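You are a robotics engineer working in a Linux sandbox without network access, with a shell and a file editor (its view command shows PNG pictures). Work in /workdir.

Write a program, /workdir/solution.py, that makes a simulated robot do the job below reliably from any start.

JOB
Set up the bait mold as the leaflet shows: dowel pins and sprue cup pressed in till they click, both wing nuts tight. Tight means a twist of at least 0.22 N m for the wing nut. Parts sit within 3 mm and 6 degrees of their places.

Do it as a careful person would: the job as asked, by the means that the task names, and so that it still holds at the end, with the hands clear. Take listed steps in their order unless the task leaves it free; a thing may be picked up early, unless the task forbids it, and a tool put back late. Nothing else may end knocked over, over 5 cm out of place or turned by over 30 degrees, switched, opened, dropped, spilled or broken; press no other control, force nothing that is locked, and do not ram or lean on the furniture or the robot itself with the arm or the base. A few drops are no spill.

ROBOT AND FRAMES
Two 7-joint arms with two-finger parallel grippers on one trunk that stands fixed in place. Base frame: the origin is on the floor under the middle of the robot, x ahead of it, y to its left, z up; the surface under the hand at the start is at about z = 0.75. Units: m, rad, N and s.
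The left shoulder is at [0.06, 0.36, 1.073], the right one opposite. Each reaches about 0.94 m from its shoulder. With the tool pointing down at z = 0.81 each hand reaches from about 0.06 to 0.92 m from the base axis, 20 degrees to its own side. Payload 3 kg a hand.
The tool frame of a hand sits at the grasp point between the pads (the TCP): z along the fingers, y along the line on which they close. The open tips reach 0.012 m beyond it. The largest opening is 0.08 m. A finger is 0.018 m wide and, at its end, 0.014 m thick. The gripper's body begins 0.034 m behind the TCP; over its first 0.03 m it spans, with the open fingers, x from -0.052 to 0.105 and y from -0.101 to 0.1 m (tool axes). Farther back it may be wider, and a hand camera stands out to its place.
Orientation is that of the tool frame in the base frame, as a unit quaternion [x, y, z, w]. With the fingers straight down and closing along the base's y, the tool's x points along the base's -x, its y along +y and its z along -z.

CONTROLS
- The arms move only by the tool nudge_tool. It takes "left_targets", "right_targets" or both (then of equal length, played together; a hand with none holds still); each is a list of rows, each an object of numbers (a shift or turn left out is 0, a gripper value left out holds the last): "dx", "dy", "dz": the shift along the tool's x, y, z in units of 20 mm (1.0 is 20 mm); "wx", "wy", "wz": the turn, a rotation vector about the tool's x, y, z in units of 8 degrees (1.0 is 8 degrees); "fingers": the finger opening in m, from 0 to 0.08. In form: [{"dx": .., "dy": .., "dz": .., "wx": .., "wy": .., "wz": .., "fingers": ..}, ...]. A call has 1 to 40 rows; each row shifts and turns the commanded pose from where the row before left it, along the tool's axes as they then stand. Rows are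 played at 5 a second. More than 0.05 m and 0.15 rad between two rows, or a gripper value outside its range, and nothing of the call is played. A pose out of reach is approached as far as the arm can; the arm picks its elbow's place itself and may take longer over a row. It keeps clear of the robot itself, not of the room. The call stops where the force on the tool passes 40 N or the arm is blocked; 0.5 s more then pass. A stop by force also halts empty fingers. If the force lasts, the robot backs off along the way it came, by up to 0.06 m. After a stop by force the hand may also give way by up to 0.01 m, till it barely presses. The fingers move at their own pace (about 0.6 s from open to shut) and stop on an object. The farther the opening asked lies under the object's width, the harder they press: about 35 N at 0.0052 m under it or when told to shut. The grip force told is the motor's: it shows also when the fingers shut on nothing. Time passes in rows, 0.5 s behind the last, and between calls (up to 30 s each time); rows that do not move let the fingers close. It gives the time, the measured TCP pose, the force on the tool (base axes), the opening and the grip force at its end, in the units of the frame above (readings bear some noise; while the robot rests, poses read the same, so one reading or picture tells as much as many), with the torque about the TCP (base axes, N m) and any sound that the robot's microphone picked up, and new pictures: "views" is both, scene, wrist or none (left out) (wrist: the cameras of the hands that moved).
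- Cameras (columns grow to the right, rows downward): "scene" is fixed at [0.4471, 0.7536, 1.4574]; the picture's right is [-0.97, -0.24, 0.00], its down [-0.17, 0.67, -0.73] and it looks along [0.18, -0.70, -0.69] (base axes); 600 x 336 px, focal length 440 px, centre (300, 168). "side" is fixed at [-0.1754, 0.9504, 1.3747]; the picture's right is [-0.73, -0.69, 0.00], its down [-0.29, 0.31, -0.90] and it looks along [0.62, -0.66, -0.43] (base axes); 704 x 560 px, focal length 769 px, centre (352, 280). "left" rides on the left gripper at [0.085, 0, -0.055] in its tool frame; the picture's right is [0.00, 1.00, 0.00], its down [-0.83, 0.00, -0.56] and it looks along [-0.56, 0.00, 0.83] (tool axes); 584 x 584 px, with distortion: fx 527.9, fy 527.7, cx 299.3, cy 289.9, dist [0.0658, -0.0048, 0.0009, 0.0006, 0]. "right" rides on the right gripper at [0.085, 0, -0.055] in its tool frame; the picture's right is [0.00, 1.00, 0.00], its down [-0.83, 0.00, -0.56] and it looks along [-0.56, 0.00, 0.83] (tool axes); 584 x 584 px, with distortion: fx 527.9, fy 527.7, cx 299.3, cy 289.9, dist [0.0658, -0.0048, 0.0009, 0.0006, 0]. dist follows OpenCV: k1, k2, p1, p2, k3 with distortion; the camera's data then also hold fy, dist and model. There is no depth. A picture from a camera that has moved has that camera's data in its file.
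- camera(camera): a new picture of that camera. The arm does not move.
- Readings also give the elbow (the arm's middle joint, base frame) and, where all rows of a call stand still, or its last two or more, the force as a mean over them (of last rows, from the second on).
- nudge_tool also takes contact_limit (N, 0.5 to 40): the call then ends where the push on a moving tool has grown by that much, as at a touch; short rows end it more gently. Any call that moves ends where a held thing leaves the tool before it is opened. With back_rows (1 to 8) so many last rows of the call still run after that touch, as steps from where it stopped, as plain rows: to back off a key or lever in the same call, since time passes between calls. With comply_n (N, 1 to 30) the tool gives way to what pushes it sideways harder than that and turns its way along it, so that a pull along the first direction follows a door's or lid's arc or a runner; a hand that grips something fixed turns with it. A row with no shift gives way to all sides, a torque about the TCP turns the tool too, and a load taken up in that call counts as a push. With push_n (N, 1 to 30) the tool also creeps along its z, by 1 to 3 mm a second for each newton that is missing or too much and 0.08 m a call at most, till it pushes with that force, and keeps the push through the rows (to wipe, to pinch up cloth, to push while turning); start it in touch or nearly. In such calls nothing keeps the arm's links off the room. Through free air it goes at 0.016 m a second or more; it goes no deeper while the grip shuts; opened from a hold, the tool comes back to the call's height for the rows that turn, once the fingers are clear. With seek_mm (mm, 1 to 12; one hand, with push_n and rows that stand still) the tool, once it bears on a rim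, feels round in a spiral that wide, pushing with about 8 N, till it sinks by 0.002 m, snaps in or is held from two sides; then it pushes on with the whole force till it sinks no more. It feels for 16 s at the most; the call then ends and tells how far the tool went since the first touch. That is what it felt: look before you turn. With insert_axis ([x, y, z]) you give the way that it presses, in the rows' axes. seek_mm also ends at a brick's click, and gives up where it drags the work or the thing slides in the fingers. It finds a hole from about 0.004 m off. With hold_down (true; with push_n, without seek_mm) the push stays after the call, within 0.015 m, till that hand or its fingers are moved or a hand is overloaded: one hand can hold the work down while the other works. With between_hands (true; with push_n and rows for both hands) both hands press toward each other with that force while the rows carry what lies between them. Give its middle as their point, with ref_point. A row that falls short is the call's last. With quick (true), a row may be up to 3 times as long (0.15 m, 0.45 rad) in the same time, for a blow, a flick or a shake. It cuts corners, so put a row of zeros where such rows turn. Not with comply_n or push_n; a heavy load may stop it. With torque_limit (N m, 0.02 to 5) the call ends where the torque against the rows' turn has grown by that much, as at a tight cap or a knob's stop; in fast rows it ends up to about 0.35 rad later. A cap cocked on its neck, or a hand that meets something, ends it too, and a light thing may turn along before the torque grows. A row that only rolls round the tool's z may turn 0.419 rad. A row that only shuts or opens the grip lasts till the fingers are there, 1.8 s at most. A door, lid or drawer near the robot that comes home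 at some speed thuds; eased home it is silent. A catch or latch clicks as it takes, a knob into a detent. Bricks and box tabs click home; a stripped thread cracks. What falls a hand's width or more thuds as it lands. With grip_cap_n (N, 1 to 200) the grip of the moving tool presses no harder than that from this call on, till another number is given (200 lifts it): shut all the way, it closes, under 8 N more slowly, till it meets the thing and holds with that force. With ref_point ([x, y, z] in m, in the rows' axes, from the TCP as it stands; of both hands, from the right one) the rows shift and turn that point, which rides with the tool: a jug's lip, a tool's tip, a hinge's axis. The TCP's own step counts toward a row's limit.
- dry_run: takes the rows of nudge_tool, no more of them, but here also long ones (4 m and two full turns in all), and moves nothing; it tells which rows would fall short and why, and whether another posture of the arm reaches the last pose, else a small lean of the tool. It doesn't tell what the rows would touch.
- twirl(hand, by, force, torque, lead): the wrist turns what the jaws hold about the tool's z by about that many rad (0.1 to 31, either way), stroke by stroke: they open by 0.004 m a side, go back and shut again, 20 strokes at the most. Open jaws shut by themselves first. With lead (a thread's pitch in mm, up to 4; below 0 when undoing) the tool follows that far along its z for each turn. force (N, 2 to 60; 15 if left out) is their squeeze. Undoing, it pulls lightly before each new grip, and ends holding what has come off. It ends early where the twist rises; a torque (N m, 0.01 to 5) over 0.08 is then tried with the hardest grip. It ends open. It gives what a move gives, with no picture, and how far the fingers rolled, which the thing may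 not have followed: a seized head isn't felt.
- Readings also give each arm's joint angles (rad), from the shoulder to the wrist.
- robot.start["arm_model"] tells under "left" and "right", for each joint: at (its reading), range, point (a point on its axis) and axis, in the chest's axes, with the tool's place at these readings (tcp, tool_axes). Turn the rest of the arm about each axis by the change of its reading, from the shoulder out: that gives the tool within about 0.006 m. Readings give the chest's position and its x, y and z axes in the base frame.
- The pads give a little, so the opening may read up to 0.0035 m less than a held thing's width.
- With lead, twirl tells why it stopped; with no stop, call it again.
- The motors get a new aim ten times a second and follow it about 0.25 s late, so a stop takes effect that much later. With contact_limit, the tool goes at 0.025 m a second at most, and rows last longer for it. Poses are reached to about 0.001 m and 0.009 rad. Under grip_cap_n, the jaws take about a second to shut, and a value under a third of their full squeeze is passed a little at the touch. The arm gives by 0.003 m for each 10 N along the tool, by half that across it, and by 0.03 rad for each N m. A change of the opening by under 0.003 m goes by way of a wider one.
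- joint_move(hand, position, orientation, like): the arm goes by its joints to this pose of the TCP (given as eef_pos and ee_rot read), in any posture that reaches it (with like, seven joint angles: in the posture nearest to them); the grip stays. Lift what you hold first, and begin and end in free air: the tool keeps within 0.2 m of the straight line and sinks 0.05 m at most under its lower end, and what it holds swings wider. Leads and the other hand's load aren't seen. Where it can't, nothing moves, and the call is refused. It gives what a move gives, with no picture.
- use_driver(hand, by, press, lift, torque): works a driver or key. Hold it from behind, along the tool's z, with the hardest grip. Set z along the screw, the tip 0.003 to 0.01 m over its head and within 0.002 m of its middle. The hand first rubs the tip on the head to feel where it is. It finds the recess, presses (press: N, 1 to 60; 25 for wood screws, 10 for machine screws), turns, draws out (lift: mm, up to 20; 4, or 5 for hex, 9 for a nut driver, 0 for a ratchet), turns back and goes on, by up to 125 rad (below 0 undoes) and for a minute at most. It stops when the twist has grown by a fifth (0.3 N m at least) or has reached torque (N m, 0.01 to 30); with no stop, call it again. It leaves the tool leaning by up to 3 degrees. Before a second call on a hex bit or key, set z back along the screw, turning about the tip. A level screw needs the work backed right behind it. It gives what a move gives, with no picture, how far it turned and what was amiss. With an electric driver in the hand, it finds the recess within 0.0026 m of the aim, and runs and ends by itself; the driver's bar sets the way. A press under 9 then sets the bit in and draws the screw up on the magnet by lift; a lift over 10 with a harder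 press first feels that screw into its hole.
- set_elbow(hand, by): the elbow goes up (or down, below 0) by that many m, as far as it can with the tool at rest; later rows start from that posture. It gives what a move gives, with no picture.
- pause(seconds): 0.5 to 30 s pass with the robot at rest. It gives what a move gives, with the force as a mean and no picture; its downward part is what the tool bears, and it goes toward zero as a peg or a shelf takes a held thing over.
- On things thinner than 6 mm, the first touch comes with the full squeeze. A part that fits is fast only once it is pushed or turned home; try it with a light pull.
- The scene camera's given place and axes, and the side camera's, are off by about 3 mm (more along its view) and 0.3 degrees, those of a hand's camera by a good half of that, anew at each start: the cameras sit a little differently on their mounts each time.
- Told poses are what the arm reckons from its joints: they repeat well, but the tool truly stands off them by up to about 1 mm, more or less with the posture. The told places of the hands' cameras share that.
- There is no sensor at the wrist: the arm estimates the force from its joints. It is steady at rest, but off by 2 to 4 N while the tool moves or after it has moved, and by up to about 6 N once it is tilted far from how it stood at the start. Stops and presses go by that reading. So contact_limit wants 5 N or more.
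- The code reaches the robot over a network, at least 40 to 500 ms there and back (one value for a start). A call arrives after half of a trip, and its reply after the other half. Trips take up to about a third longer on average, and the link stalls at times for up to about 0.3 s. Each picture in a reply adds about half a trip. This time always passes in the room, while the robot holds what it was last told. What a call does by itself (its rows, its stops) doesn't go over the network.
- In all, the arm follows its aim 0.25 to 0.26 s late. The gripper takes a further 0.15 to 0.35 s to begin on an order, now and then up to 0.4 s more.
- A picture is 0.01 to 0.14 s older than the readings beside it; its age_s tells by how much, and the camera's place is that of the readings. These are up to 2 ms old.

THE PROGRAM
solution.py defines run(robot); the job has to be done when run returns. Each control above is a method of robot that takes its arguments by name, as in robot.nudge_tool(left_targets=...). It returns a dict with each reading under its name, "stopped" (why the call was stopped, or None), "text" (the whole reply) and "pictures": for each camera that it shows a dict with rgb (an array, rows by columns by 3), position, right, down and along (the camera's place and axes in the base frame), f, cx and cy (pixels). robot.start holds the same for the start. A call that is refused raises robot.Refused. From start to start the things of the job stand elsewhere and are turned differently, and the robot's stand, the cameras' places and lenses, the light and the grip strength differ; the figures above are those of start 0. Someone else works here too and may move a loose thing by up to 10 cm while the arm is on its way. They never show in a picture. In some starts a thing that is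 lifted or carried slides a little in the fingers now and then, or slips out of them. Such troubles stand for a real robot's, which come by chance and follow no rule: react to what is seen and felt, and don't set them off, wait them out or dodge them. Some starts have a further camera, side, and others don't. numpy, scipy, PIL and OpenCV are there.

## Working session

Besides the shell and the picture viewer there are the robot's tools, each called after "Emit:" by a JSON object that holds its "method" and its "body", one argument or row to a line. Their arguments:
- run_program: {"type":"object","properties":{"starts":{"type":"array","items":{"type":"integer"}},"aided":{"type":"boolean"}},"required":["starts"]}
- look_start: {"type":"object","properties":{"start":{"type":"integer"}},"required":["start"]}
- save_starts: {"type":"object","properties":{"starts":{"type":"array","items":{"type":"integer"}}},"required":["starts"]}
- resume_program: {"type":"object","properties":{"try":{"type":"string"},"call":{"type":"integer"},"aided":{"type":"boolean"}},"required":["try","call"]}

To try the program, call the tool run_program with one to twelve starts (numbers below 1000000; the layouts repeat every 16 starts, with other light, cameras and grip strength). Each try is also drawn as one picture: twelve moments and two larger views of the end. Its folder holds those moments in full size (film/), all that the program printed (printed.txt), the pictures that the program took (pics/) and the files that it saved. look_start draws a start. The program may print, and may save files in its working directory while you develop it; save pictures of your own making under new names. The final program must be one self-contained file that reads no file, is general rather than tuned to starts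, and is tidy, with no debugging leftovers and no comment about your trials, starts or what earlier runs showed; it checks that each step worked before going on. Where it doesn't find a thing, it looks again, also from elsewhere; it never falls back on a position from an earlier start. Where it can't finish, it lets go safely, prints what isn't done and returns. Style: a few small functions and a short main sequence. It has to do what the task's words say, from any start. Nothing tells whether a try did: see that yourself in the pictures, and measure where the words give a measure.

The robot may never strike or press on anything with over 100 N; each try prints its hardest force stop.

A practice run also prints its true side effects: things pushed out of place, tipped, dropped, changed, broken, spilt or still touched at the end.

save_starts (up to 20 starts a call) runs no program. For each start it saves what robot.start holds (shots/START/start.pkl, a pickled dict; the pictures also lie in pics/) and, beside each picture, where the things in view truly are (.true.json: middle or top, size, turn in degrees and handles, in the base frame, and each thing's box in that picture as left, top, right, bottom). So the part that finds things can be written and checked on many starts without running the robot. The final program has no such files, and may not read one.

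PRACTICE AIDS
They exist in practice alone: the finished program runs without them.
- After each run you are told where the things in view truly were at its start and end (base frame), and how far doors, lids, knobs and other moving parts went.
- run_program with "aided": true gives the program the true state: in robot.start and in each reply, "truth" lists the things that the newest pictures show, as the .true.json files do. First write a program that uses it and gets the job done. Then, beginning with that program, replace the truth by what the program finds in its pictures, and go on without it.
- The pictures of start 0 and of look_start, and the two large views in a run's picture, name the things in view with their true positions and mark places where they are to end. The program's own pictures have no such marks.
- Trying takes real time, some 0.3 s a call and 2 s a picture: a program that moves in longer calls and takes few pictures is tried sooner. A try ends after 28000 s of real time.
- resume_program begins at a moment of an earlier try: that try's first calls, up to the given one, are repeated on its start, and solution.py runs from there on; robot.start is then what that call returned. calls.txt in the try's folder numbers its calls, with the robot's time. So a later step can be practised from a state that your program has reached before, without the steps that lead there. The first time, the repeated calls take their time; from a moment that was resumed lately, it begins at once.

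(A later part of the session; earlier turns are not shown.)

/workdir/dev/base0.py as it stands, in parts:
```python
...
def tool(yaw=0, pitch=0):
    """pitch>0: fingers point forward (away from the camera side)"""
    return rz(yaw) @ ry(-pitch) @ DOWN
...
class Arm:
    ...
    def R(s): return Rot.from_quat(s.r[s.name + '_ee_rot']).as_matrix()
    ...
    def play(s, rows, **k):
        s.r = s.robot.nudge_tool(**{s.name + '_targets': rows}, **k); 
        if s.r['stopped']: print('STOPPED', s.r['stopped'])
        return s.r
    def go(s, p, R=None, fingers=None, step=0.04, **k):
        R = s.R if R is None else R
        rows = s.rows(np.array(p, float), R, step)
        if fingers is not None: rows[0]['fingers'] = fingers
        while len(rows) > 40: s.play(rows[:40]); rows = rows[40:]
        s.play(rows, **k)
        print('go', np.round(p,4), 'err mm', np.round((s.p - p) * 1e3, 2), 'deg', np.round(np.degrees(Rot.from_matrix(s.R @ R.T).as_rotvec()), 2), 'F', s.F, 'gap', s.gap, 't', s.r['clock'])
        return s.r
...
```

View /workdir/v/a.png

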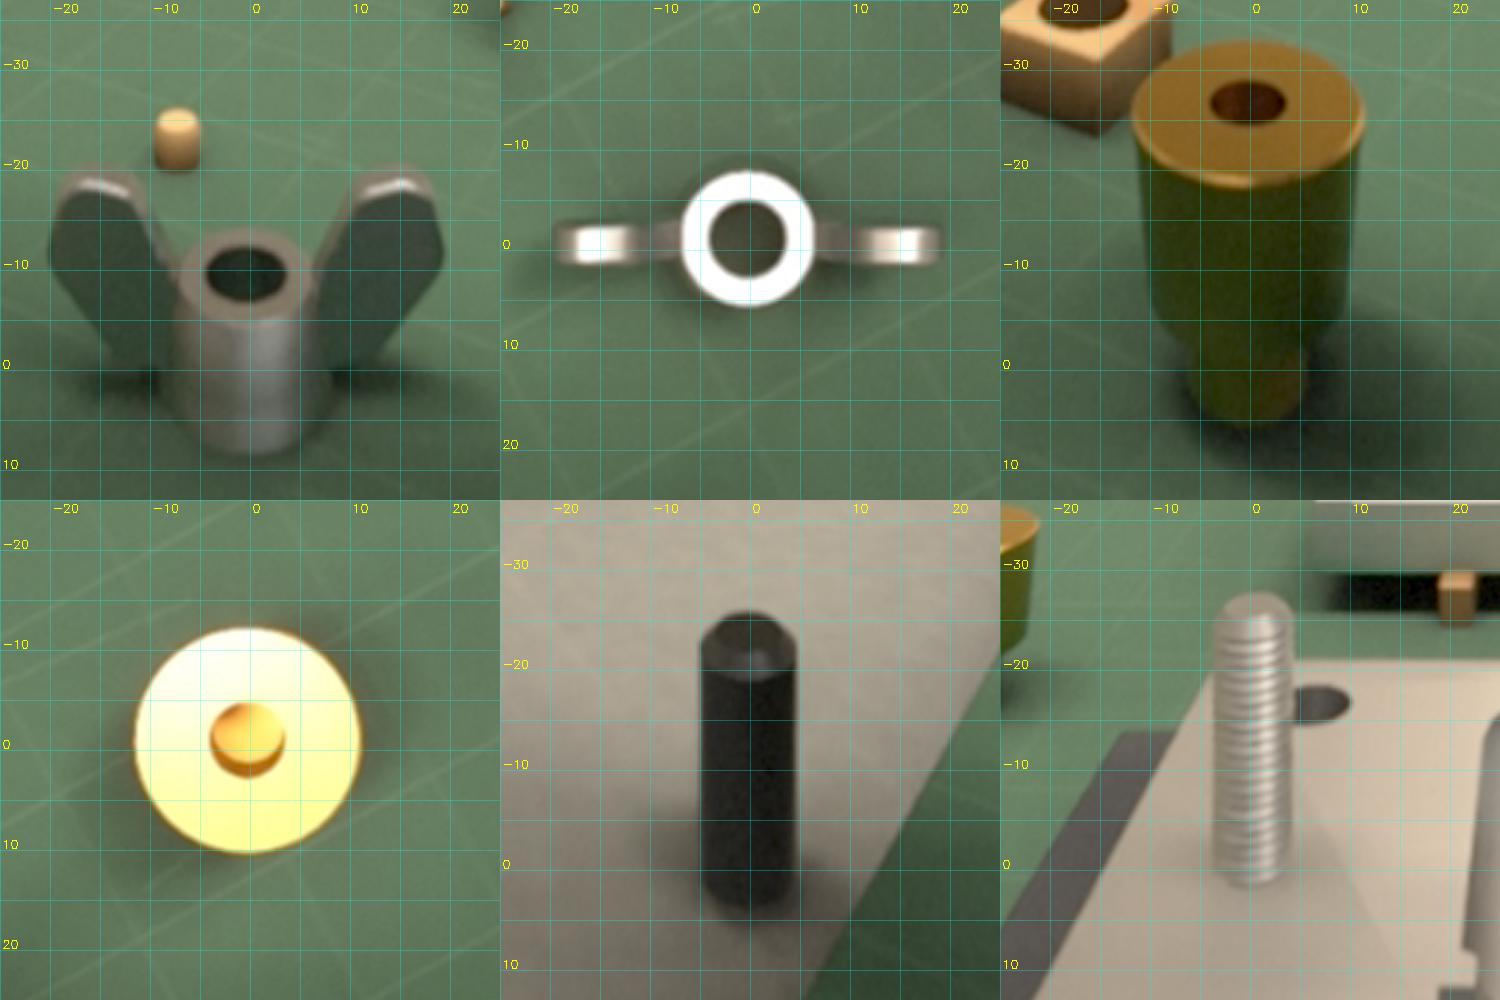

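View /workdir/v/b.png

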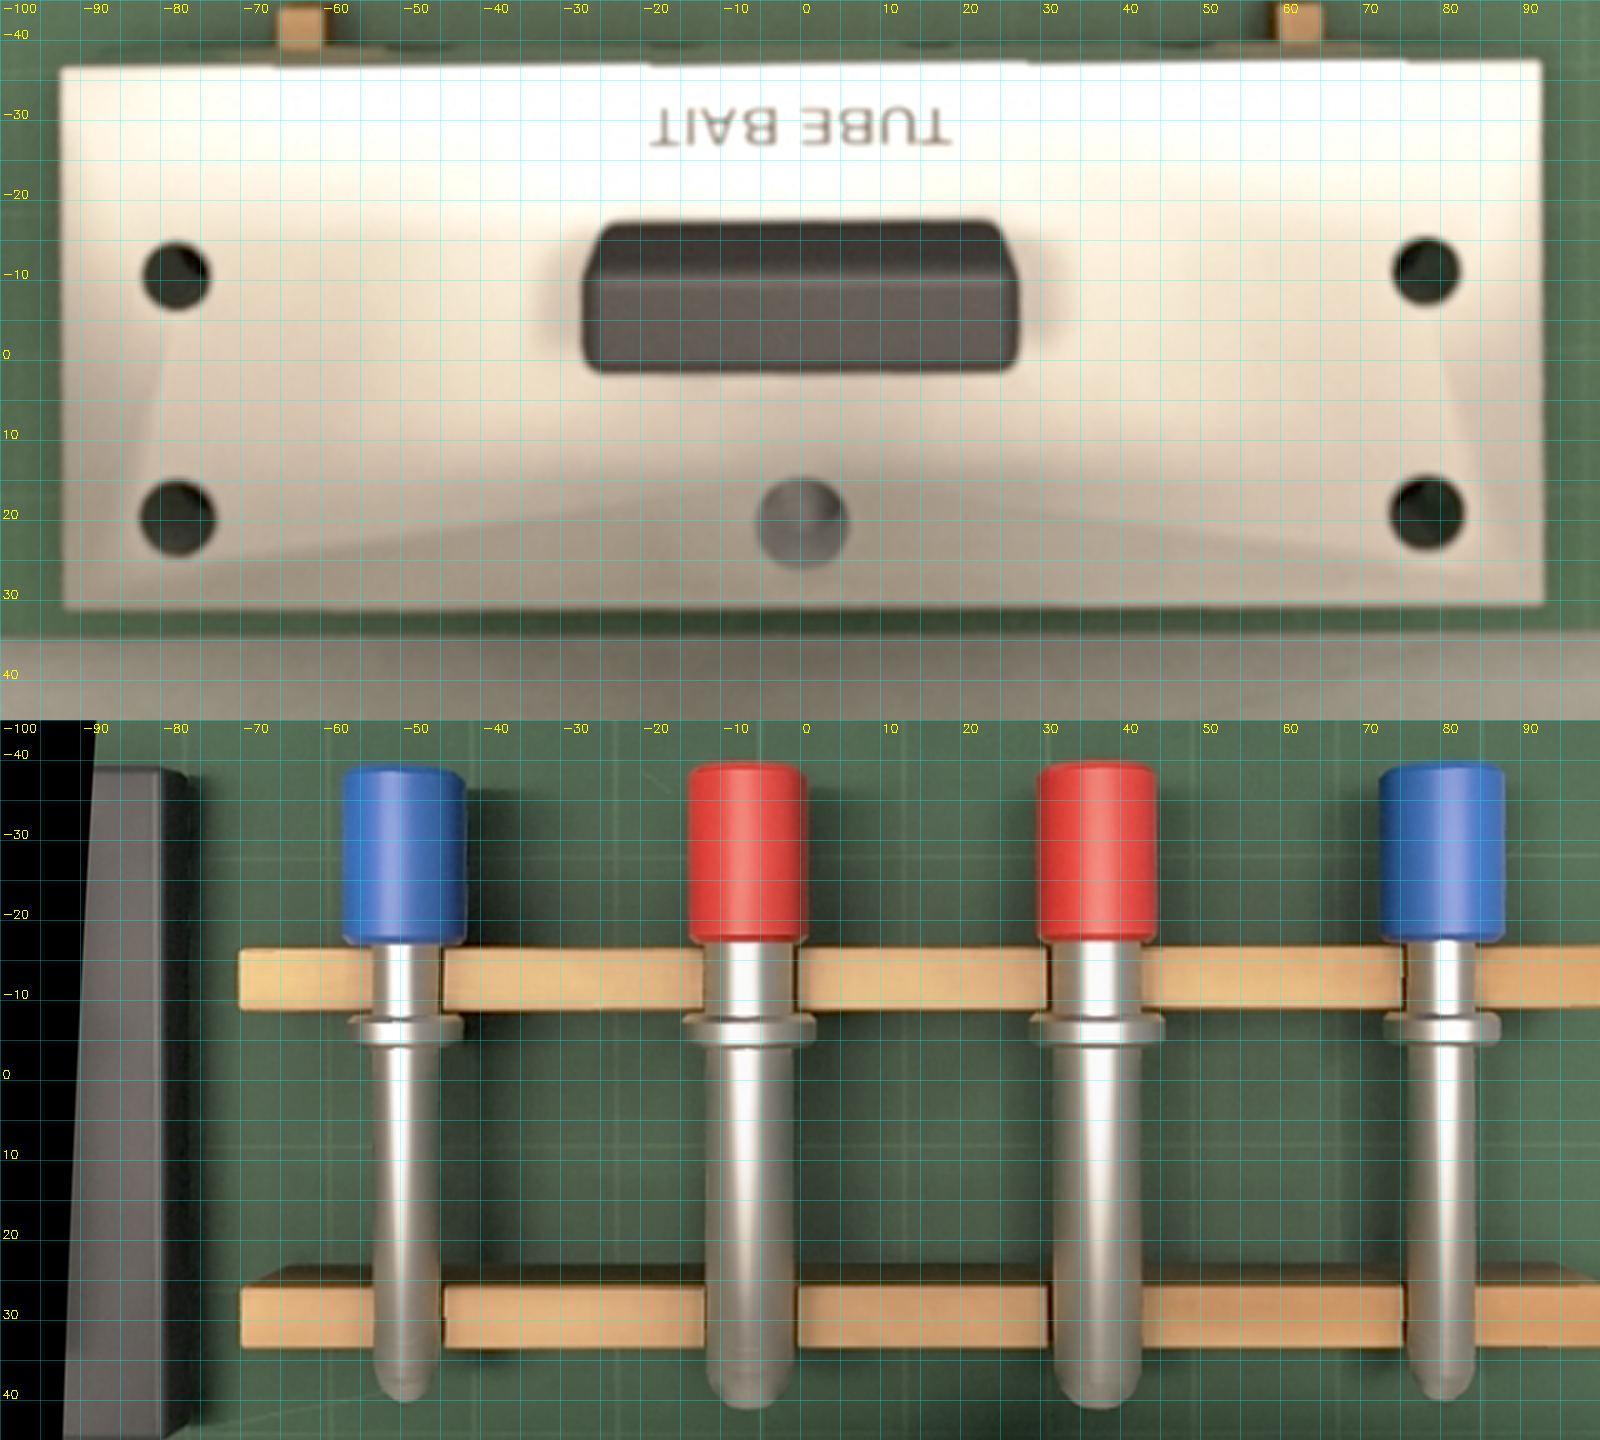

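```bash
cd /workdir
cat > dev/e3.py <<'E'
def brief(r,h):
    keep=[l for l in r['text'].split('\n') if not l.startswith(('left_' if h=='right' else 'right_','chest',h+'_joint',h+'_elbow','pictures'))]
    print('   ',' | '.join(keep))
def truth(robot,name):
    r=robot.camera(camera='side')
    print([(t['centre'],t['yaw'],t['tilt'],t['foot_top_z']) for t in r['truth'] if name in t['name']])
def fine(A,p,R,n=3):
    for i in range(n):
        A.go(p,R)
        if np.linalg.norm(A.p-p)<3e-4 and np.linalg.norm(Rot.from_matrix(A.R@R.T).as_rotvec())<0.004: break
def run(robot):
    print(type(robot.start['truth']), str(robot.start['truth'])[:300])
    L, A = Arm(robot, 'left'), Arm(robot, 'right')
    L.go([0.4,0.45,1.1], tool())
    m=np.array([0.587,0,0.786])
    pin=np.array([0.589,-0.325,0.75]); R=tool(90)
    A.go(pin+[0,0,0.08],R,fingers=0.03)
    fine(A,pin+[0,0,0.04],R,5)
    A.play([{}]*3); print(A.p)
    A.play([{}]*3); print(A.p)
    A.go(pin+[0,0,0.027],R)
    brief(A.play([{'fingers':0}],views='wrist'),'right')
    A.go(pin+[0,0,0.1],R,views='wrist')
    hole=m+[0.023,-0.08,0]
    A.go(hole+[0,0,0.07],R)
    fine(A,hole+[0,0,0.031],R)
    robot.camera(camera='right'); truth(robot,'pin')
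    brief(A.play([{'dz':.1}]*12,contact_limit=6),'right')
    truth(robot,'pin')
    brief(A.play([{}]*10,push_n=10),'right')
    brief(A.play([{}]*10,push_n=20),'right')
    brief(A.play([{}]*10,push_n=30),'right')
    truth(robot,'pin')
    brief(A.play([{'fingers':0.02}]),'right')
    A.go(A.p+[0,0,0.03],R,fingers=0.02,views='wrist')
    brief(A.play([{'fingers':0.0}]),'right')
    brief(A.play([{'dz':.2}]*12,contact_limit=6),'right')
    brief(A.play([{}]*10,push_n=10),'right')
    brief(A.play([{}]*10,push_n=20),'right')
    brief(A.play([{}]*10,push_n=30),'right')
    A.go(A.p+[0,0,0.05],R,views='wrist')
    truth(robot,'pin')
E
cat dev/base0.py dev/e3.py > solution.py
```

```text
(no output)
```

Emit:
{"method": "run_program", "body": {
  "starts": [9],
  "aided": true
}}

```text
start 9: the program ran to its end; ended at 50 s after 33 calls; force stops 0; side effects: none; picture: runs/005_start9/film.png
truly, at the start (base frame, m): thick core rod middle [0.588, 0.234, 0.777], turned -90.0 degrees; thin core rod middle [0.588, 0.278, 0.776], turned -90.0 degrees; thin core rod middle [0.588, 0.146, 0.776], turned -90.0 degrees; thick core rod middle [0.588, 0.19, 0.777], turned -90.0 degrees; mold top middle [0.728, 0.0, 0.786], turned -90.0 degrees; dowel pin middle [0.457, 0.015, 0.762], turned -63.0 degrees; dowel pin middle [0.589, -0.325, 0.762], turned 112.0 degrees; wing nut middle [0.581, -0.16, 0.771], turned 61.0 degrees; wing nut middle [0.685, -0.3, 0.771], turned -113.0 degrees; sprue cup middle [0.661, -0.146, 0.774], turned 144.0 degrees; bait mold middle [0.591, 0.0, 0.786], turned -90.0 degrees; mold work board middle [0.633, 0.0, 0.762], turned -90.0 degrees
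truly, at the end (base frame, m): thick core rod middle [0.588, 0.234, 0.777], turned -90.0 degrees; thin core rod middle [0.588, 0.278, 0.776], turned -90.0 degrees; thin core rod middle [0.588, 0.146, 0.776], turned -90.0 degrees; thick core rod middle [0.588, 0.19, 0.777], turned -90.0 degrees; mold top middle [0.728, 0.0, 0.786], turned -90.0 degrees; dowel pin middle [0.457, 0.015, 0.762], turned -63.0 degrees; dowel pin middle [0.61, -0.08, 0.785], turned 115.0 degrees; wing nut middle [0.581, -0.16, 0.771], turned 61.0 degrees; wing nut middle [0.685, -0.3, 0.771], turned -113.0 degrees; sprue cup middle [0.661, -0.146, 0.774], turned 144.0 degrees; bait mold middle [0.591, 0.0, 0.786], turned -90.0 degrees; mold work board middle [0.633, 0.0, 0.762], turned -90.0 degrees; leaflet middle [0.95, 0.084, 0.883], turned -77.0 degrees
 [2.0, -0.8, 0.3] | right_mean force: [1.82, -0.72, -0.17] | right_torque: [0.24, -0.11, 0.05] | right_finger_gap: 0.0198 | right_finger_force: 0.0 | right joints allow a turn about the tool's z of: [3.665, -3.142]
go [ 0.6117 -0.0791  0.829 ] err mm [ -2.2  -0.5 -16.3] deg [-0.08 -0.08  0.16] F [ 0.5  0.8 -2.7] gap 0.0201 t 37.2
    clock: 38.7 | right_eef_pos: [0.6096, -0.0796, 0.8128] | right_ee_rot: [0.708, -0.706, 0.001, 0.0] | right_force: [0.0, 0.8, -2.3] | right_mean force: [0.09, 0.88, -2.55] | right_torque: [0.01, -0.08, 0.0] | right_finger_gap: 0.0 | right_finger_force: 33.4 | right joints allow a turn about the tool's z of: [3.665, -3.142]
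STOPPED stopped in row 3 (right hand): the force on the tool changed by as much as was asked; the commanded pose now lies on the row's line, as far along as the tool got
    clock: 39.9 | right_eef_pos: [0.6096, -0.0797, 0.8097] | right_ee_rot: [0.708, -0.706, 0.001, 0.0] | right_force: [0.0, 0.5, -0.3] | right_torque: [0.06, -0.09, 0.05] | right_finger_gap: 0.0 | right_finger_force: 33.4 | right joints allow a turn about the tool's z of: [3.665, -3.142] | stopped in row 3 (right hand): the force on the tool changed by as much as was asked; the commanded pose now lies on the row's line, as far along as the tool got
    clock: 42.6 | right_eef_pos: [0.6102, -0.0794, 0.8097] | right_ee_rot: [0.708, -0.706, 0.002, -0.001] | right_force: [-0.8, -1.5, 9.7] | right_mean force: [-1.27, -1.42, 9.48] | right_torque: [0.01, 0.05, 0.02] | right_finger_gap: 0.0 | right_finger_force: 33.0 | right joints allow a turn about the tool's z of: [3.665, -3.142]
    clock: 45.3 | right_eef_pos: [0.6105, -0.0792, 0.8096] | right_ee_rot: [0.708, -0.706, 0.002, -0.002] | right_force: [-4.5, -1.5, 18.5] | right_mean force: [-4.62, -2.19, 19.05] | right_torque: [-0.03, 0.1, 0.07] | right_finger_gap: 0.0 | right_finger_force: 33.8 | right joints allow a turn about the tool's z of: [3.665, -3.142]
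    clock: 48.0 | right_eef_pos: [0.611, -0.0786, 0.8095] | right_ee_rot: [0.708, -0.706, 0.002, -0.003] | right_force: [-8.6, -4.2, 30.2] | right_mean force: [-8.52, -3.97, 29.3] | right_torque: [-0.05, 0.12, 0.07] | right_finger_gap: 0.0 | right_finger_force: 32.9 | right joints allow a turn about the tool's z of: [3.665, -3.142]
go [ 0.611  -0.0786  0.8595] err mm [ -1.3  -0.9 -15.6] deg [-0.24  0.08  0.16] F [-0.1 -0.2 -2. ] gap 0.0 t 49.2
[([0.457, 0.015, 0.762], -63.0, 0, [0.75, 0.775]), ([0.61, -0.08, 0.785], 115.0, 1, [0.773, 0.798])]
```

```bash
cd /workdir; cat $(ls -d runs/*|tail -1)/printed.txt | head -30 | cut -c1-400
```

```text
<class 'list'> [{'name': 'thick core rod', 'centre': [0.588, 0.234, 0.777], 'size': [0.016, 0.08, 0.016], 'yaw': -90.0, 'tilt': 0, 'foot_top_z': [0.769, 0.786]}, {'name': 'thin core rod', 'centre': [0.588, 0.278, 0.776], 'size': [0.014, 0.08, 0.014], 'yaw': -90.0, 'tilt': 0, 'foot_top_z': [0.769, 0.783]}, {'name':
go [0.4  0.45 1.1 ] err mm [-0.7  0.1 -0.3] deg [-0.23  0.    0.  ] F [-0.4 -2.3 -0.1] gap 0.08 t 2.5
go [ 0.589 -0.325  0.83 ] err mm [ 0.7 -0.4 -0.1] deg [-0.08  0.24  0.16] F [-1.2 -0.1 -1.2] gap 0.0301 t 5.6
go [ 0.589 -0.325  0.79 ] err mm [0.1 1.2 0.6] deg [-0.16 -0.49 -0.08] F [-0.9  1.3 -0.9] gap 0.0301 t 6.5
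go [ 0.589 -0.325  0.79 ] err mm [ 0.1 -1.3 -1.2] deg [ 0.32 -0.    0.  ] F [-1.1  0.5 -0.8] gap 0.0301 t 7.4
go [ 0.589 -0.325  0.79 ] err mm [0.2 0.2 0.4] deg [-0.16  0.   -0.16] F [-0.9 -0.1 -0.1] gap 0.0301 t 8.3
go [ 0.589 -0.325  0.79 ] err mm [0.2 0.  0.4] deg [-0.16  0.   -0.16] F [-0.4  0.4 -0.5] gap 0.0301 t 9.2
go [ 0.589 -0.325  0.79 ] err mm [-0.9 -0.1 -0.9] deg [ 0.32 -0.    0.49] F [-1.6  0.1 -0.9] gap 0.0301 t 10.2
[ 0.5882 -0.3251  0.7892]
[ 0.5882 -0.3251  0.7892]
go [ 0.589 -0.325  0.777] err mm [-0.1  0.   0.9] deg [-0.16  0.   -0.16] F [-1.3 -0.4 -2.6] gap 0.0301 t 13.7
    clock: 15.0 | right_eef_pos: [0.589, -0.3248, 0.7774] | right_ee_rot: [-0.706, 0.708, -0.001, -0.001] | right_force: [-0.9, -0.7, -1.6] | right_mean force: [-0.97, -0.56, -1.63] | right_torque: [0.11, -0.12, 0.22] | right_finger_gap: 0.0085 | right_finger_force: 45.1 | right joints allow a turn about the tool's z of: [4.363, -2.793]
go [ 0.589 -0.325  0.85 ] err mm [ 0.3 -0.6  0.1] deg [-0.08  0.08 -0.16] F [-0.3  0.  -2.2] gap 0.0085 t 16.3
go [ 0.61  -0.08   0.856] err mm [-0.7  0.   0.1] deg [0.08 0.24 0.16] F [-1.1 -1.1 -0.7] gap 0.0085 t 18.5
go [ 0.61  -0.08   0.817] err mm [0.1 0.8 0.9] deg [ 0.08 -0.24 -0.16] F [ 0.8 -0.6 -0.3] gap 0.0085 t 19.6
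go [ 0.61  -0.08   0.817] err mm [ 0.4 -0.5 -0.2] deg [0.08 0.24 0.32] F [-1.1  0.4 -0.9] gap 0.0085 t 20.5
go [ 0.61  -0.08   0.817] err mm [ 0.1  0.7 -0.2] deg [ 0.16 -0.32 -0.16] F [-0.6 -0.8 -1.5] gap 0.0085 t 21.4
[([0.457, 0.015, 0.762], -63.0, 0, [0.75, 0.775]), ([0.611, -0.08, 0.802], 113.0, 0, [0.79, 0.815])]
STOPPED stopped in row 9 (right hand): the force on the tool changed by as much as was asked; the commanded pose now lies on the row's line, as far along as the tool got
    clock: 24.8 | right_eef_pos: [0.6105, -0.0798, 0.8048] | right_ee_rot: [-0.706, 0.708, -0.001, 0.003] | right_force: [0.4, -0.5, -1.9] | right_torque: [0.2, -0.13, 0.15] | right_finger_gap: 0.0085 | right_finger_force: 44.9 | right joints allow a turn about the tool's z of: [3.665, -3.142] | stopped in row 9 (right hand): the force on the tool changed by as much as was asked; the commanded pos
[([0.457, 0.015, 0.762], -63.0, 0, [0.75, 0.775]), ([0.611, -0.08, 0.79], 113.0, 0, [0.778, 0.803])]
    clock: 27.9 | right_eef_pos: [0.6105, -0.0797, 0.8001] | right_ee_rot: [-0.706, 0.708, -0.003, 0.004] | right_force: [-2.7, -1.7, 10.2] | right_mean force: [-1.71, -1.43, 8.0] | right_torque: [-0.06, -0.15, 0.06] | right_finger_gap: 0.0085 | right_finger_force: 44.8 | right joints allow a turn about the tool's z of: [3.665, -3.142] | heard: snap
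    clock: 30.6 | right_eef_pos: [0.6109, -0.0792, 0.799] | right_ee_rot: [-0.706, 0.708, -0.003, 0.005] | right_force: [-6.3, -2.4, 20.0] | right_mean force: [-5.78, -3.18, 18.99] | right_torque: [0.01, 0.0, 0.03] | right_finger_gap: 0.0087 | right_finger_force: 44.6 | right joints allow a turn about the tool's z of: [3.665, -3.142]
    clock: 33.3 | right_eef_pos: [0.6108, -0.0788, 0.7979] | right_ee_rot: [-0.706, 0.708, -0.002, 0.001] | right_force: [-9.9, -5.4, 29.4] | right_mean force: [-9.51, -5.09, 28.86] | right_torque: [0.14, 0.08, 0.06] | right_finger_gap: 0.0087 | right_finger_force: 44.9 | right joints allow a turn about the tool's z of: [3.665, -3.142]
[([0.457, 0.015, 0.762], -63.0, 0, [0.75, 0.775]), ([0.611, -0.08, 0.785], 115.0, 2, [0.772, 0.798])]
    clock: 36.3 | right_eef_pos: [0.6117, -0.0791, 0.799] | right_ee_rot: [-0.705, 0.709, -0.001, 0.0] | right_force: [2.0, -0.8, 0.3] | right_mean force: [1.82, -0.72, -0.17] | right_torque: [0.24, -0.11, 0.05] | right_finger_gap: 0.0198 | right_finger_force: 0.0 | right joints allow a turn about the tool's z of: [3.665, -3.142]
go [ 0.6117 -0.0791  0.829 ] err mm [ -2.2  -0.5 -16.3] deg [-0.08 -0.08  0.16] F [ 0.5  0.8 -2.7] gap 0.0201 t 37.2
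    clock: 38.7 | right_eef_pos: [0.6096, -0.0796, 0.8128] | right_ee_rot: [0.708, -0.706, 0.001, 0.0] | right_force: [0.0, 0.8, -2.3] | right_mean force: [0.09, 0.88, -2.55] | right_torque: [0.01, -0.08, 0.0] | right_finger_gap: 0.0 | right_finger_force: 33.4 | right joints allow a turn about the tool's z of: [3.665, -3.142]
STOPPED stopped in row 3 (right hand): the force on the tool changed by as much as was asked; the commanded pose now lies on the row's line, as far along as the tool got
    clock: 39.9 | right_eef_pos: [0.6096, -0.0797, 0.8097] | right_ee_rot: [0.708, -0.706, 0.001, 0.0] | right_force: [0.0, 0.5, -0.3] | right_torque: [0.06, -0.09, 0.05] | right_finger_gap: 0.0 | right_finger_force: 33.4 | right joints allow a turn about the tool's z of: [3.665, -3.142] | stopped in row 3 (right hand): the force on the tool changed by as much as was asked; the commanded pose now 
```

```bash
cd /workdir
cat > dev/base1.py <<'E'
exec(open('dev/base0.py').read()) if False else None
def brief(r,h,tag=''):
    g=lambda k:r.get(h+'_'+k)
    extra=[l for l in r['text'].split('\n') if not l.startswith(('left','right','chest','clock','pictures'))]
    print(tag,'t',r['clock'],'p',g('eef_pos'),'F',g('force'),'T',g('torque'),'gap',g('finger_gap'),g('finger_force'),'q7',g('joint angles')[6],' | '.join(extra)[:400])
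def truth(robot,name):
    r=robot.camera(camera='side')
    print('TRUTH',name,[(t['centre'],t['yaw'],t['tilt'],t['foot_top_z']) for t in r['truth'] if name in t['name']])
class Arm2(Arm):
    def __init__(s,*a):
        super().__init__(*a); s.cp,s.cR=s.p,s.R
    def play(s,rows,**k):
        s.r=s.robot.nudge_tool(**{s.name+'_targets':rows},**k); return s.r
    def go(s,p,R=None,fingers=None,step=0.04,**k):
        p=np.array(p,float); R=s.cR if R is None else R
        rows=s.rows(p,R,step,p0=s.cp,R0=s.cR)
        if fingers is not None: rows[0]['fingers']=fingers
        while len(rows)>40: s.play(rows[:40]); rows=rows[40:]
        s.play(rows,**k); s.cp,s.cR=p,R
        if s.r['stopped']: print('STOP',s.r['stopped'][:100]); s.cp=s.p
        elif np.linalg.norm(s.p-p)>0.003: print('short',np.round(s.p-p,4)); s.cp=s.p
        return s.r
    def fine(s,p,R):
        s.go(p,R)
        for i in range(6):
            e=p-s.p; w=Rot.from_matrix(R@s.R.T).as_rotvec()
            if np.linalg.norm(e[:2])<4e-4 and np.linalg.norm(w)<0.005: break
            s.go(s.cp+e*.6,Rot.from_rotvec(w*.6).as_matrix()@s.cR)
        print('fine',i,np.round((s.p-p)*1e3,1),np.round(np.degrees(w),2))
    def b(s,tag=''): brief(s.r,s.name,tag)
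    def up(s,h,**k):
        s.cp=s.p; t=s.p+[0,0,h]; s.go(t,**k)
        if np.linalg.norm(s.p-t)>0.003: s.go(t)
    def down(s,d,lim=6,step=0.002):
        s.go(s.cp-[0,0,d],step=step,contact_limit=lim); s.b('down')
    def push(s,n,rows=8,**k):
        s.play([{}]*rows,push_n=n,**k); s.cp=s.p; s.b(f'push{n}')
    def grip(s,w,**k):
        s.play([{'fingers':w}],**k); s.b('grip')
    def pick(s,p,R,op):
        s.go([p[0],p[1],0.87],R,fingers=op); s.fine(p+[0,0,0.03],R); s.go(s.cp-[0,0,0.03],step=.01); s.grip(0); s.go([s.cp[0],s.cp[1],0.87])
E
cat > dev/e4.py <<'E'
def run(robot):
    L, A = Arm2(robot, 'left'), Arm2(robot, 'right')
    L.go([0.4,0.45,1.1], tool())
    m=np.array([0.587,0,0.786])
    for pin,s in (([0.589,-0.325,0.75],-1),([0.457,0.015,0.75],1)):
        R=tool(90)
        A.pick(np.array(pin)+[0,0,0.028],R,0.03)
        hole=m+[0.023,s*0.08,0]
        A.go(hole+[0,0,0.085],R); A.fine(hole+[0,0,0.032],R)
        A.down(0.02); A.push(12); A.grip(0.02); A.up(0.07)
    truth(robot,'pin')
    A.go([0.45,-0.35,1.0],tool())
    R=tool()
    for y0,y1,z in ((.146,-.017,.776),(.19,-.051,.777),(.234,.051,.777),(.278,.017,.776)):
        L.pick(np.array([0.588-.029,y0,z+0.001]),R,0.024)
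        t=m+[-.0493,y1,0.001]
        L.go(t+[0,0,.08],R); L.fine(t+[0,0,.012],R); L.down(0.016); L.grip(0.021); L.up(0.07,views='wrist')
    truth(robot,'rod')
    L.go([0.4,0.45,1.1], tool())
    R=tool(90)
    A.pick(np.array([0.72,0,0.797]),R,0.035); A.b('top lifted')
    t=m+[-.008,0,0.029]
    A.go(t+[0,0,.06],R); A.fine(t+[0,0,.031],R); truth(robot,'top'); A.down(0.035,8); truth(robot,'top'); A.push(10); A.grip(0.03); A.up(0.07,views='wrist')
    truth(robot,'top')
E
cat dev/base0.py dev/base1.py dev/e4.py > solution.py; echo 'cat $(ls -d runs/*|tail -1)/printed.txt' > last.sh
```

```text
(no output)
```

Emit:
{"method": "run_program", "body": {
  "starts": [9],
  "aided": true
}}

```text
start 9: the program ran to its end; ended at 193 s after 141 calls; force stops 0; side effects: none; picture: runs/006_start9/film.png
truly, at the start (base frame, m): thick core rod middle [0.588, 0.234, 0.777], turned -90.0 degrees; thin core rod middle [0.588, 0.278, 0.776], turned -90.0 degrees; thin core rod middle [0.588, 0.146, 0.776], turned -90.0 degrees; thick core rod middle [0.588, 0.19, 0.777], turned -90.0 degrees; mold top middle [0.728, 0.0, 0.786], turned -90.0 degrees; dowel pin middle [0.457, 0.015, 0.762], turned -63.0 degrees; dowel pin middle [0.589, -0.325, 0.762], turned 112.0 degrees; wing nut middle [0.581, -0.16, 0.771], turned 61.0 degrees; wing nut middle [0.685, -0.3, 0.771], turned -113.0 degrees; sprue cup middle [0.661, -0.146, 0.774], turned 144.0 degrees; bait mold middle [0.591, 0.0, 0.786], turned -90.0 degrees; mold work board middle [0.633, 0.0, 0.762], turned -90.0 degrees
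truly, at the end (base frame, m): thick core rod middle [0.568, 0.051, 0.786], turned -90.0 degrees; thin core rod middle [0.568, 0.017, 0.786], turned -90.0 degrees; thin core rod middle [0.568, -0.017, 0.786], turned -89.0 degrees; thick core rod middle [0.567, -0.051, 0.786], turned -90.0 degrees; mold top middle [0.588, 0.0, 0.804], turned -90.0 degrees; dowel pin middle [0.611, 0.08, 0.785], turned -63.0 degrees; dowel pin middle [0.611, -0.08, 0.785], turned 113.0 degrees; wing nut middle [0.581, -0.16, 0.771], turned 61.0 degrees; wing nut middle [0.685, -0.3, 0.771], turned -113.0 degrees; sprue cup middle [0.661, -0.146, 0.774], turned 144.0 degrees; bait mold middle [0.591, 0.0, 0.786], turned -90.0 degrees; mold work board middle [0.633, 0.0, 0.762], turned -90.0 degrees; leaflet middle [0.95, 0.084, 0.883], turned -77.0 degrees
5] [0.23 0.11 0.  ]
STOP stopped in row 9 (left hand): the force on the tool changed by as much as was asked; the commanded p
down t 135.3 p [0.5383, 0.0508, 0.7857] F [0.0, -1.3, 0.3] T [-0.09, 0.08, 0.08] gap 0.0137 45.3 q7 0.648 stopped in row 9 (left hand): the force on the tool changed by as much as was asked; the commanded pose now lies on the row's line, as far along as the tool got
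grip t 136.6 p [0.538, 0.0511, 0.786] F [0.6, -0.6, 2.7] T [-0.11, 0.16, -0.02] gap 0.0206 0.0 q7 0.648 
fine 1 [0.  0.2 0.1] [ 0.   -0.23 -0.11]
grip t 144.8 p [0.5588, 0.2783, 0.7769] F [0.0, -1.6, -1.5] T [0.04, -0.11, -0.02] gap 0.0135 45.2 q7 0.176 
fine 3 [ 0.2 -0.3 -0.2] [ 0.11  0.   -0.11]
STOP stopped in row 9 (left hand): the force on the tool changed by as much as was asked; the commanded p
down t 154.6 p [0.538, 0.017, 0.7867] F [-0.8, -1.5, -0.1] T [-0.06, 0.01, 0.1] gap 0.0135 44.7 q7 0.709 stopped in row 9 (left hand): the force on the tool changed by as much as was asked; the commanded pose now lies on the row's line, as far along as the tool got
grip t 156.3 p [0.538, 0.017, 0.7867] F [-1.1, -2.2, -0.3] T [0.03, -0.05, 0.11] gap 0.0215 0.1 q7 0.709 
TRUTH rod [([0.568, 0.051, 0.786], -90.0, 0, [0.778, 0.794]), ([0.567, 0.017, 0.786], -90.0, 0, [0.779, 0.793]), ([0.568, -0.017, 0.786], -89.0, 0, [0.779, 0.793]), ([0.567, -0.051, 0.786], -90.0, 0, [0.778, 0.794])]
fine 5 [ 0.8 -0.6  0.4] [-0.08  0.08  0.49]
grip t 174.6 p [0.721, -0.0005, 0.7971] F [-0.3, 1.5, -0.2] T [0.1, 0.02, 0.16] gap 0.0139 45.0 q7 -1.007 
top lifted t 175.9 p [0.7204, 0.0003, 0.8695] F [-0.6, 0.9, -5.1] T [0.08, -0.12, 0.05] gap 0.0139 45.2 q7 -1.007 
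fine 2 [ 0.1 -0.3  0.1] [-0.16  0.   -0.  ]
TRUTH top [([0.588, 0.001, 0.835], -90.0, 0, [0.817, 0.853])]
STOP stopped in row 18 (right hand): the force on the tool changed by as much as was asked; the commanded
down t 185.5 p [0.5791, -0.0001, 0.8148] F [-1.2, -0.5, -2.9] T [0.08, 0.16, 0.13] gap 0.0139 45.3 q7 -0.871 stopped in row 18 (right hand): the force on the tool changed by as much as was asked; the commanded pose now lies on the row's line, as far along as the tool got
TRUTH top [([0.588, 0.0, 0.804], -90.0, 0, [0.786, 0.822])]
push10 t 188.2 p [0.5792, 0.0, 0.8147] F [-4.6, -4.1, 6.0] T [0.55, 0.27, 0.21] gap 0.0139 45.1 q7 -0.871 
grip t 190.3 p [0.5791, 0.0, 0.8148] F [-0.1, -1.0, -0.5] T [0.14, 0.15, 0.1] gap 0.0298 0.0 q7 -0.871 
short [-0.0006 -0.     -0.005 ]
TRUTH top [([0.588, 0.0, 0.804], -90.0, 0, [0.786, 0.822])]
```

```bash
cd /workdir; bash last.sh | cut -c1-190 | head -50
```

```text
fine 5 [-0.1  0.4 -0.1] [ 0.    0.16 -0.  ]
grip t 15.4 p [0.589, -0.325, 0.7779] F [-0.6, -0.6, -0.2] T [0.08, -0.07, 0.17] gap 0.0085 45.3 q7 -1.501 
fine 2 [-0.2  0.3  0.6] [ 0.    0.   -0.16]
STOP stopped in row 11 (right hand): the force on the tool changed by as much as was asked; the commanded
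down t 24.8 p [0.6106, -0.08, 0.8046] F [0.2, -0.4, -2.8] T [0.25, -0.05, 0.2] gap 0.0085 45.2 q7 -1.04 stopped in row 11 (right hand): the force on the tool changed by as much as was asked;
push12 t 27.1 p [0.6107, -0.08, 0.8006] F [-4.2, -2.5, 12.1] T [0.18, -0.16, 0.06] gap 0.0085 45.2 q7 -1.037 heard: snap
grip t 29.1 p [0.6108, -0.0802, 0.8007] F [1.3, -1.0, -1.7] T [0.35, 0.01, -0.04] gap 0.0193 0.1 q7 -1.038 
short [-0.0014  0.0003 -0.0068]
fine 4 [ 0.2  0.2 -0.2] [-0.   -0.16 -0.  ]
grip t 40.6 p [0.4572, 0.0154, 0.7783] F [0.4, 0.1, 0.0] T [0.15, -0.03, 0.1] gap 0.0087 44.6 q7 -0.684 
fine 5 [ 0.  -0.2 -0.5] [ 0.08 -0.24 -0.  ]
STOP stopped in row 10 (right hand): the force on the tool changed by as much as was asked; the commanded
down t 53.0 p [0.611, 0.0803, 0.8051] F [-0.2, 0.5, -4.0] T [0.29, -0.15, 0.35] gap 0.0087 45.6 q7 -0.815 stopped in row 10 (right hand): the force on the tool changed by as much as was aske
push12 t 55.4 p [0.6109, 0.0805, 0.8009] F [-5.5, -4.8, 11.5] T [0.27, 0.01, 0.25] gap 0.0087 45.2 q7 -0.813 heard: snap
grip t 57.6 p [0.6109, 0.0804, 0.8009] F [-0.8, -0.9, -0.7] T [0.39, -0.1, 0.21] gap 0.0196 0.1 q7 -0.813 
short [-0.0009 -0.0009 -0.0078]
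TRUTH pin [([0.611, 0.08, 0.785], -63.0, 1, [0.773, 0.798]), ([0.611, -0.08, 0.785], 113.0, 0, [0.773, 0.798])]
fine 3 [ 0.3  0.  -0.1] [ 0.11 -0.11 -0.23]
grip t 73.7 p [0.5587, 0.146, 0.7765] F [0.7, -1.0, -0.4] T [0.11, 0.18, 0.04] gap 0.0135 45.1 q7 0.436 
fine 5 [ 0.1 -0.1  0.6] [-0.11  0.34  0.11]
STOP stopped in row 9 (left hand): the force on the tool changed by as much as was asked; the commanded p
down t 86.4 p [0.5381, -0.017, 0.7864] F [-0.3, -0.2, 1.0] T [0.13, -0.15, 0.1] gap 0.0135 45.0 q7 0.726 stopped in row 9 (left hand): the force on the tool changed by as much as was asked; 
grip t 87.7 p [0.5381, -0.017, 0.7864] F [-0.3, -0.8, 0.1] T [0.12, -0.09, 0.08] gap 0.0215 0.1 q7 0.726 
fine 5 [ 0.   0.1 -0.2] [ 0.11 -0.34 -0.11]
grip t 100.4 p [0.559, 0.1901, 0.7781] F [0.8, -0.6, -0.6] T [-0.03, 0.23, 0.09] gap 0.0137 45.0 q7 0.356 
fine 5 [ 0.3  0.  -0.5] [ 0.11  0.   -0.11]
STOP stopped in row 9 (left hand): the force on the tool changed by as much as was asked; the commanded p
down t 113.0 p [0.5383, -0.0507, 0.7864] F [0.9, -1.0, 0.2] T [-0.22, -0.01, -0.01] gap 0.0137 44.7 q7 0.787 stopped in row 9 (left hand): the force on the tool changed by as much as was ask
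grip t 114.7 p [0.5374, -0.0507, 0.7867] F [0.0, -0.2, -0.3] T [-0.07, -0.05, 0.06] gap 0.0206 0.0 q7 0.787 
fine 2 [-0.2 -0.1 -0.2] [-0.11 -0.11  0.11]
grip t 124.4 p [0.5582, 0.2341, 0.7774] F [0.5, -0.6, 0.0] T [-0.03, 0.06, -0.02] gap 0.0137 45.5 q7 0.258 
fine 4 [0.1 0.2 0.5] [0.23 0.11 0.  ]
STOP stopped in row 9 (left hand): the force on the tool changed by as much as was asked; the commanded p
down t 135.3 p [0.5383, 0.0508, 0.7857] F [0.0, -1.3, 0.3] T [-0.09, 0.08, 0.08] gap 0.0137 45.3 q7 0.648 stopped in row 9 (left hand): the force on the tool changed by as much as was asked;
grip t 136.6 p [0.538, 0.0511, 0.786] F [0.6, -0.6, 2.7] T [-0.11, 0.16, -0.02] gap 0.0206 0.0 q7 0.648 
fine 1 [0.  0.2 0.1] [ 0.   -0.23 -0.11]
grip t 144.8 p [0.5588, 0.2783, 0.7769] F [0.0, -1.6, -1.5] T [0.04, -0.11, -0.02] gap 0.0135 45.2 q7 0.176 
fine 3 [ 0.2 -0.3 -0.2] [ 0.11  0.   -0.11]
STOP stopped in row 9 (left hand): the force on the tool changed by as much as was asked; the commanded p
down t 154.6 p [0.538, 0.017, 0.7867] F [-0.8, -1.5, -0.1] T [-0.06, 0.01, 0.1] gap 0.0135 44.7 q7 0.709 stopped in row 9 (left hand): the force on the tool changed by as much as was asked; 
grip t 156.3 p [0.538, 0.017, 0.7867] F [-1.1, -2.2, -0.3] T [0.03, -0.05, 0.11] gap 0.0215 0.1 q7 0.709 
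TRUTH rod [([0.568, 0.051, 0.786], -90.0, 0, [0.778, 0.794]), ([0.567, 0.017, 0.786], -90.0, 0, [0.779, 0.793]), ([0.568, -0.017, 0.786], -89.0, 0, [0.779, 0.793]), ([0.567, -0.051, 0.786], 
fine 5 [ 0.8 -0.6  0.4] [-0.08  0.08  0.49]
grip t 174.6 p [0.721, -0.0005, 0.7971] F [-0.3, 1.5, -0.2] T [0.1, 0.02, 0.16] gap 0.0139 45.0 q7 -1.007 
top lifted t 175.9 p [0.7204, 0.0003, 0.8695] F [-0.6, 0.9, -5.1] T [0.08, -0.12, 0.05] gap 0.0139 45.2 q7 -1.007 
fine 2 [ 0.1 -0.3  0.1] [-0.16  0.   -0.  ]
TRUTH top [([0.588, 0.001, 0.835], -90.0, 0, [0.817, 0.853])]
STOP stopped in row 18 (right hand): the force on the tool changed by as much as was asked; the commanded
down t 185.5 p [0.5791, -0.0001, 0.8148] F [-1.2, -0.5, -2.9] T [0.08, 0.16, 0.13] gap 0.0139 45.3 q7 -0.871 stopped in row 18 (right hand): the force on the tool changed by as much as was a
TRUTH top [([0.588, 0.0, 0.804], -90.0, 0, [0.786, 0.822])]
```

```bash
cd /workdir; cat > dev/e5.py <<'E'
def run(robot):
    L, A = Arm2(robot, 'left'), Arm2(robot, 'right')
    m=np.array([0.5875,0,0.786])
    def tw(**k):
        A.r=robot.twirl(hand='right',**k); A.cp,A.cR=A.p,A.R; A.b('twirl'); truth(robot,'nut')
    R=tool(61)
    A.pick(np.array([0.581,-0.16,0.76+0.015]),R,0.035)
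    t=m+[-.008,-.08,0.026+0.015]
    A.go(t+[0,0,.04],R,views='wrist'); A.fine(t+[0,0,.004],R); truth(robot,'nut'); A.down(0.015,6); truth(robot,'nut'); robot.camera(camera='right')
    for i in range(3):
        A.play([{'wz':2.5}]*3,push_n=5); A.b('turn'); truth(robot,'nut')
    A.grip(0.06); A.cp,A.cR=A.p,A.R; A.up(0.03,views='wrist'); truth(robot,'nut')
    R=tool(-113+90)
    A.pick(np.array([0.685,-0.3,0.76+0.017]),R,0.055)
    t=m+[-.008,.08,0.026+0.017]; R=tool(60)
    A.go([t[0],t[1],.87],R,views='wrist'); A.fine(t+[0,0,.004],R); truth(robot,'nut'); A.down(0.015,6); truth(robot,'nut'); robot.camera(camera='right')
    tw(by=6.28,lead=1.25)
    tw(by=31,lead=1.25,torque=0.3)
    tw(by=31,lead=1.25,torque=0.3)
    A.up(0.05,views='wrist')
E
cat dev/base0.py dev/base1.py dev/e5.py > solution.py
```

```text
(no output)
```

Emit:
{"method": "resume_program", "body": {
  "try": "runs/006_start9",
  "call": 141,
  "aided": true
}}

```text
start 9: the program ran to its end; ended at 424 s after 51 calls; force stops 0; side effects: none; picture: runs/007_start9/film.png
truly, at the start (base frame, m): thick core rod middle [0.588, 0.234, 0.777], turned -90.0 degrees; thin core rod middle [0.588, 0.278, 0.776], turned -90.0 degrees; thin core rod middle [0.588, 0.146, 0.776], turned -90.0 degrees; thick core rod middle [0.588, 0.19, 0.777], turned -90.0 degrees; mold top middle [0.728, 0.0, 0.786], turned -90.0 degrees; dowel pin middle [0.457, 0.015, 0.762], turned -63.0 degrees; dowel pin middle [0.589, -0.325, 0.762], turned 112.0 degrees; wing nut middle [0.581, -0.16, 0.771], turned 61.0 degrees; wing nut middle [0.685, -0.3, 0.771], turned -113.0 degrees; sprue cup middle [0.661, -0.146, 0.774], turned 144.0 degrees; bait mold middle [0.591, 0.0, 0.786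], turned -90.0 degrees; mold work board middle [0.633, 0.0, 0.762], turned -90.0 degrees
truly, at the end (base frame, m): thick core rod middle [0.568, 0.051, 0.786], turned -90.0 degrees; thin core rod middle [0.567, 0.017, 0.786], turned -90.0 degrees; thin core rod middle [0.568, -0.017, 0.786], turned -89.0 degrees; thick core rod middle [0.567, -0.051, 0.786], turned -90.0 degrees; mold top middle [0.588, 0.0, 0.804], turned -90.0 degrees; dowel pin middle [0.611, 0.08, 0.785], turned -63.0 degrees; wing nut middle [0.58, -0.08, 0.817], turned -119.0 degrees; wing nut middle [0.58, 0.08, 0.811], turned -50.0 degrees; sprue cup middle [0.661, -0.146, 0.774], turned 144.0 degrees; bait mold middle [0.591, 0.0, 0.786], turned -90.0 degrees; mold work board middle [0.633, 0.0, 0.762], turned -90.0 degrees; leaflet middle [0.95, 0.084, 0.883], turned -77.0 degrees
1, -0.0799, 0.8232] F [-3.2, 0.1, 5.3] T [0.08, -0.17, 0.22] gap 0.0143 45.1 q7 0.405 
TRUTH nut [([0.58, -0.08, 0.818], 1.0, 0, [0.807, 0.828]), ([0.685, -0.3, 0.771], -113.0, 0, [0.76, 0.781])]
turn t 214.3 p [0.5793, -0.0798, 0.823] F [-3.7, -1.6, 5.0] T [0.12, -0.06, 0.25] gap 0.0143 45.2 q7 1.332 
TRUTH nut [([0.58, -0.08, 0.818], -59.0, 0, [0.807, 0.828]), ([0.685, -0.3, 0.771], -113.0, 0, [0.76, 0.781])]
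turn t 216.0 p [0.5795, -0.0799, 0.823] F [-3.0, -0.4, 4.1] T [0.02, -0.02, 0.18] gap 0.0143 45.6 q7 2.094 
TRUTH nut [([0.58, -0.08, 0.817], -119.0, 0, [0.807, 0.828]), ([0.685, -0.3, 0.771], -113.0, 0, [0.76, 0.781])]
grip t 218.5 p [0.5795, -0.0798, 0.8231] F [-1.3, 1.2, -0.4] T [-0.03, -0.15, 0.06] gap 0.0598 0.0 q7 2.072 
short [-0.0006 -0.0003 -0.003 ]
TRUTH nut [([0.58, -0.08, 0.817], -119.0, 0, [0.807, 0.828]), ([0.685, -0.3, 0.771], -113.0, 0, [0.76, 0.781])]
fine 4 [0.  0.3 0. ] [ 0.    0.   -0.04]
grip t 232.1 p [0.6852, -0.3008, 0.7772] F [-0.5, -0.1, -1.6] T [0.12, -0.03, 0.02] gap 0.0379 44.9 q7 0.103 
fine 2 [0.3 0.2 0.1] [-0.21  0.14 -0.  ]
TRUTH nut [([0.58, -0.08, 0.817], -119.0, 0, [0.807, 0.828]), ([0.58, 0.08, 0.827], -30.0, 1, [0.816, 0.838])]
STOP stopped in row 7 (right hand): the force on the tool changed by as much as was asked; the commanded 
down t 241.9 p [0.5799, 0.0804, 0.8241] F [-0.6, -0.3, 0.3] T [0.07, -0.09, 0.26] gap 0.0379 45.2 q7 -0.504 stopped in row 7 (right hand): the force on the tool changed by as much as was asked; the commanded pose now lies on the row's line, as far along as the tool got
TRUTH nut [([0.58, -0.08, 0.817], -119.0, 0, [0.807, 0.828]), ([0.58, 0.08, 0.818], -30.0, 0, [0.807, 0.829])]
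twirl t 274.0 p [0.5793, 0.0798, 0.8223] F [-0.4, 0.8, -2.2] T [0.1, -0.11, -0.01] gap 0.0587 0.0 q7 -0.344 fingers rolled: 6.283 | strokes: 4
TRUTH nut [([0.58, -0.08, 0.817], -119.0, 0, [0.807, 0.828]), ([0.58, 0.08, 0.817], -30.0, 0, [0.806, 0.827])]
twirl t 345.4 p [0.5796, 0.0794, 0.8181] F [-1.4, 1.0, -1.1] T [0.02, -0.27, 0.18] gap 0.0587 0.1 q7 1.967 fingers rolled: 18.151 | strokes: 7
TRUTH nut [([0.58, -0.08, 0.817], -119.0, 0, [0.807, 0.828]), ([0.58, 0.08, 0.813], 10.0, 0, [0.803, 0.824])]
twirl t 422.7 p [0.5796, 0.08, 0.8158] F [-1.4, 1.4, -1.3] T [-0.02, -0.22, 0.16] gap 0.0587 0.2 q7 -0.251 fingers rolled: 13.631 | strokes: 7 | stopped: the twist at the wrist rose to the torque asked for
TRUTH nut [([0.58, -0.08, 0.817], -119.0, 0, [0.807, 0.828]), ([0.58, 0.08, 0.811], -50.0, 0, [0.8, 0.821])]
```

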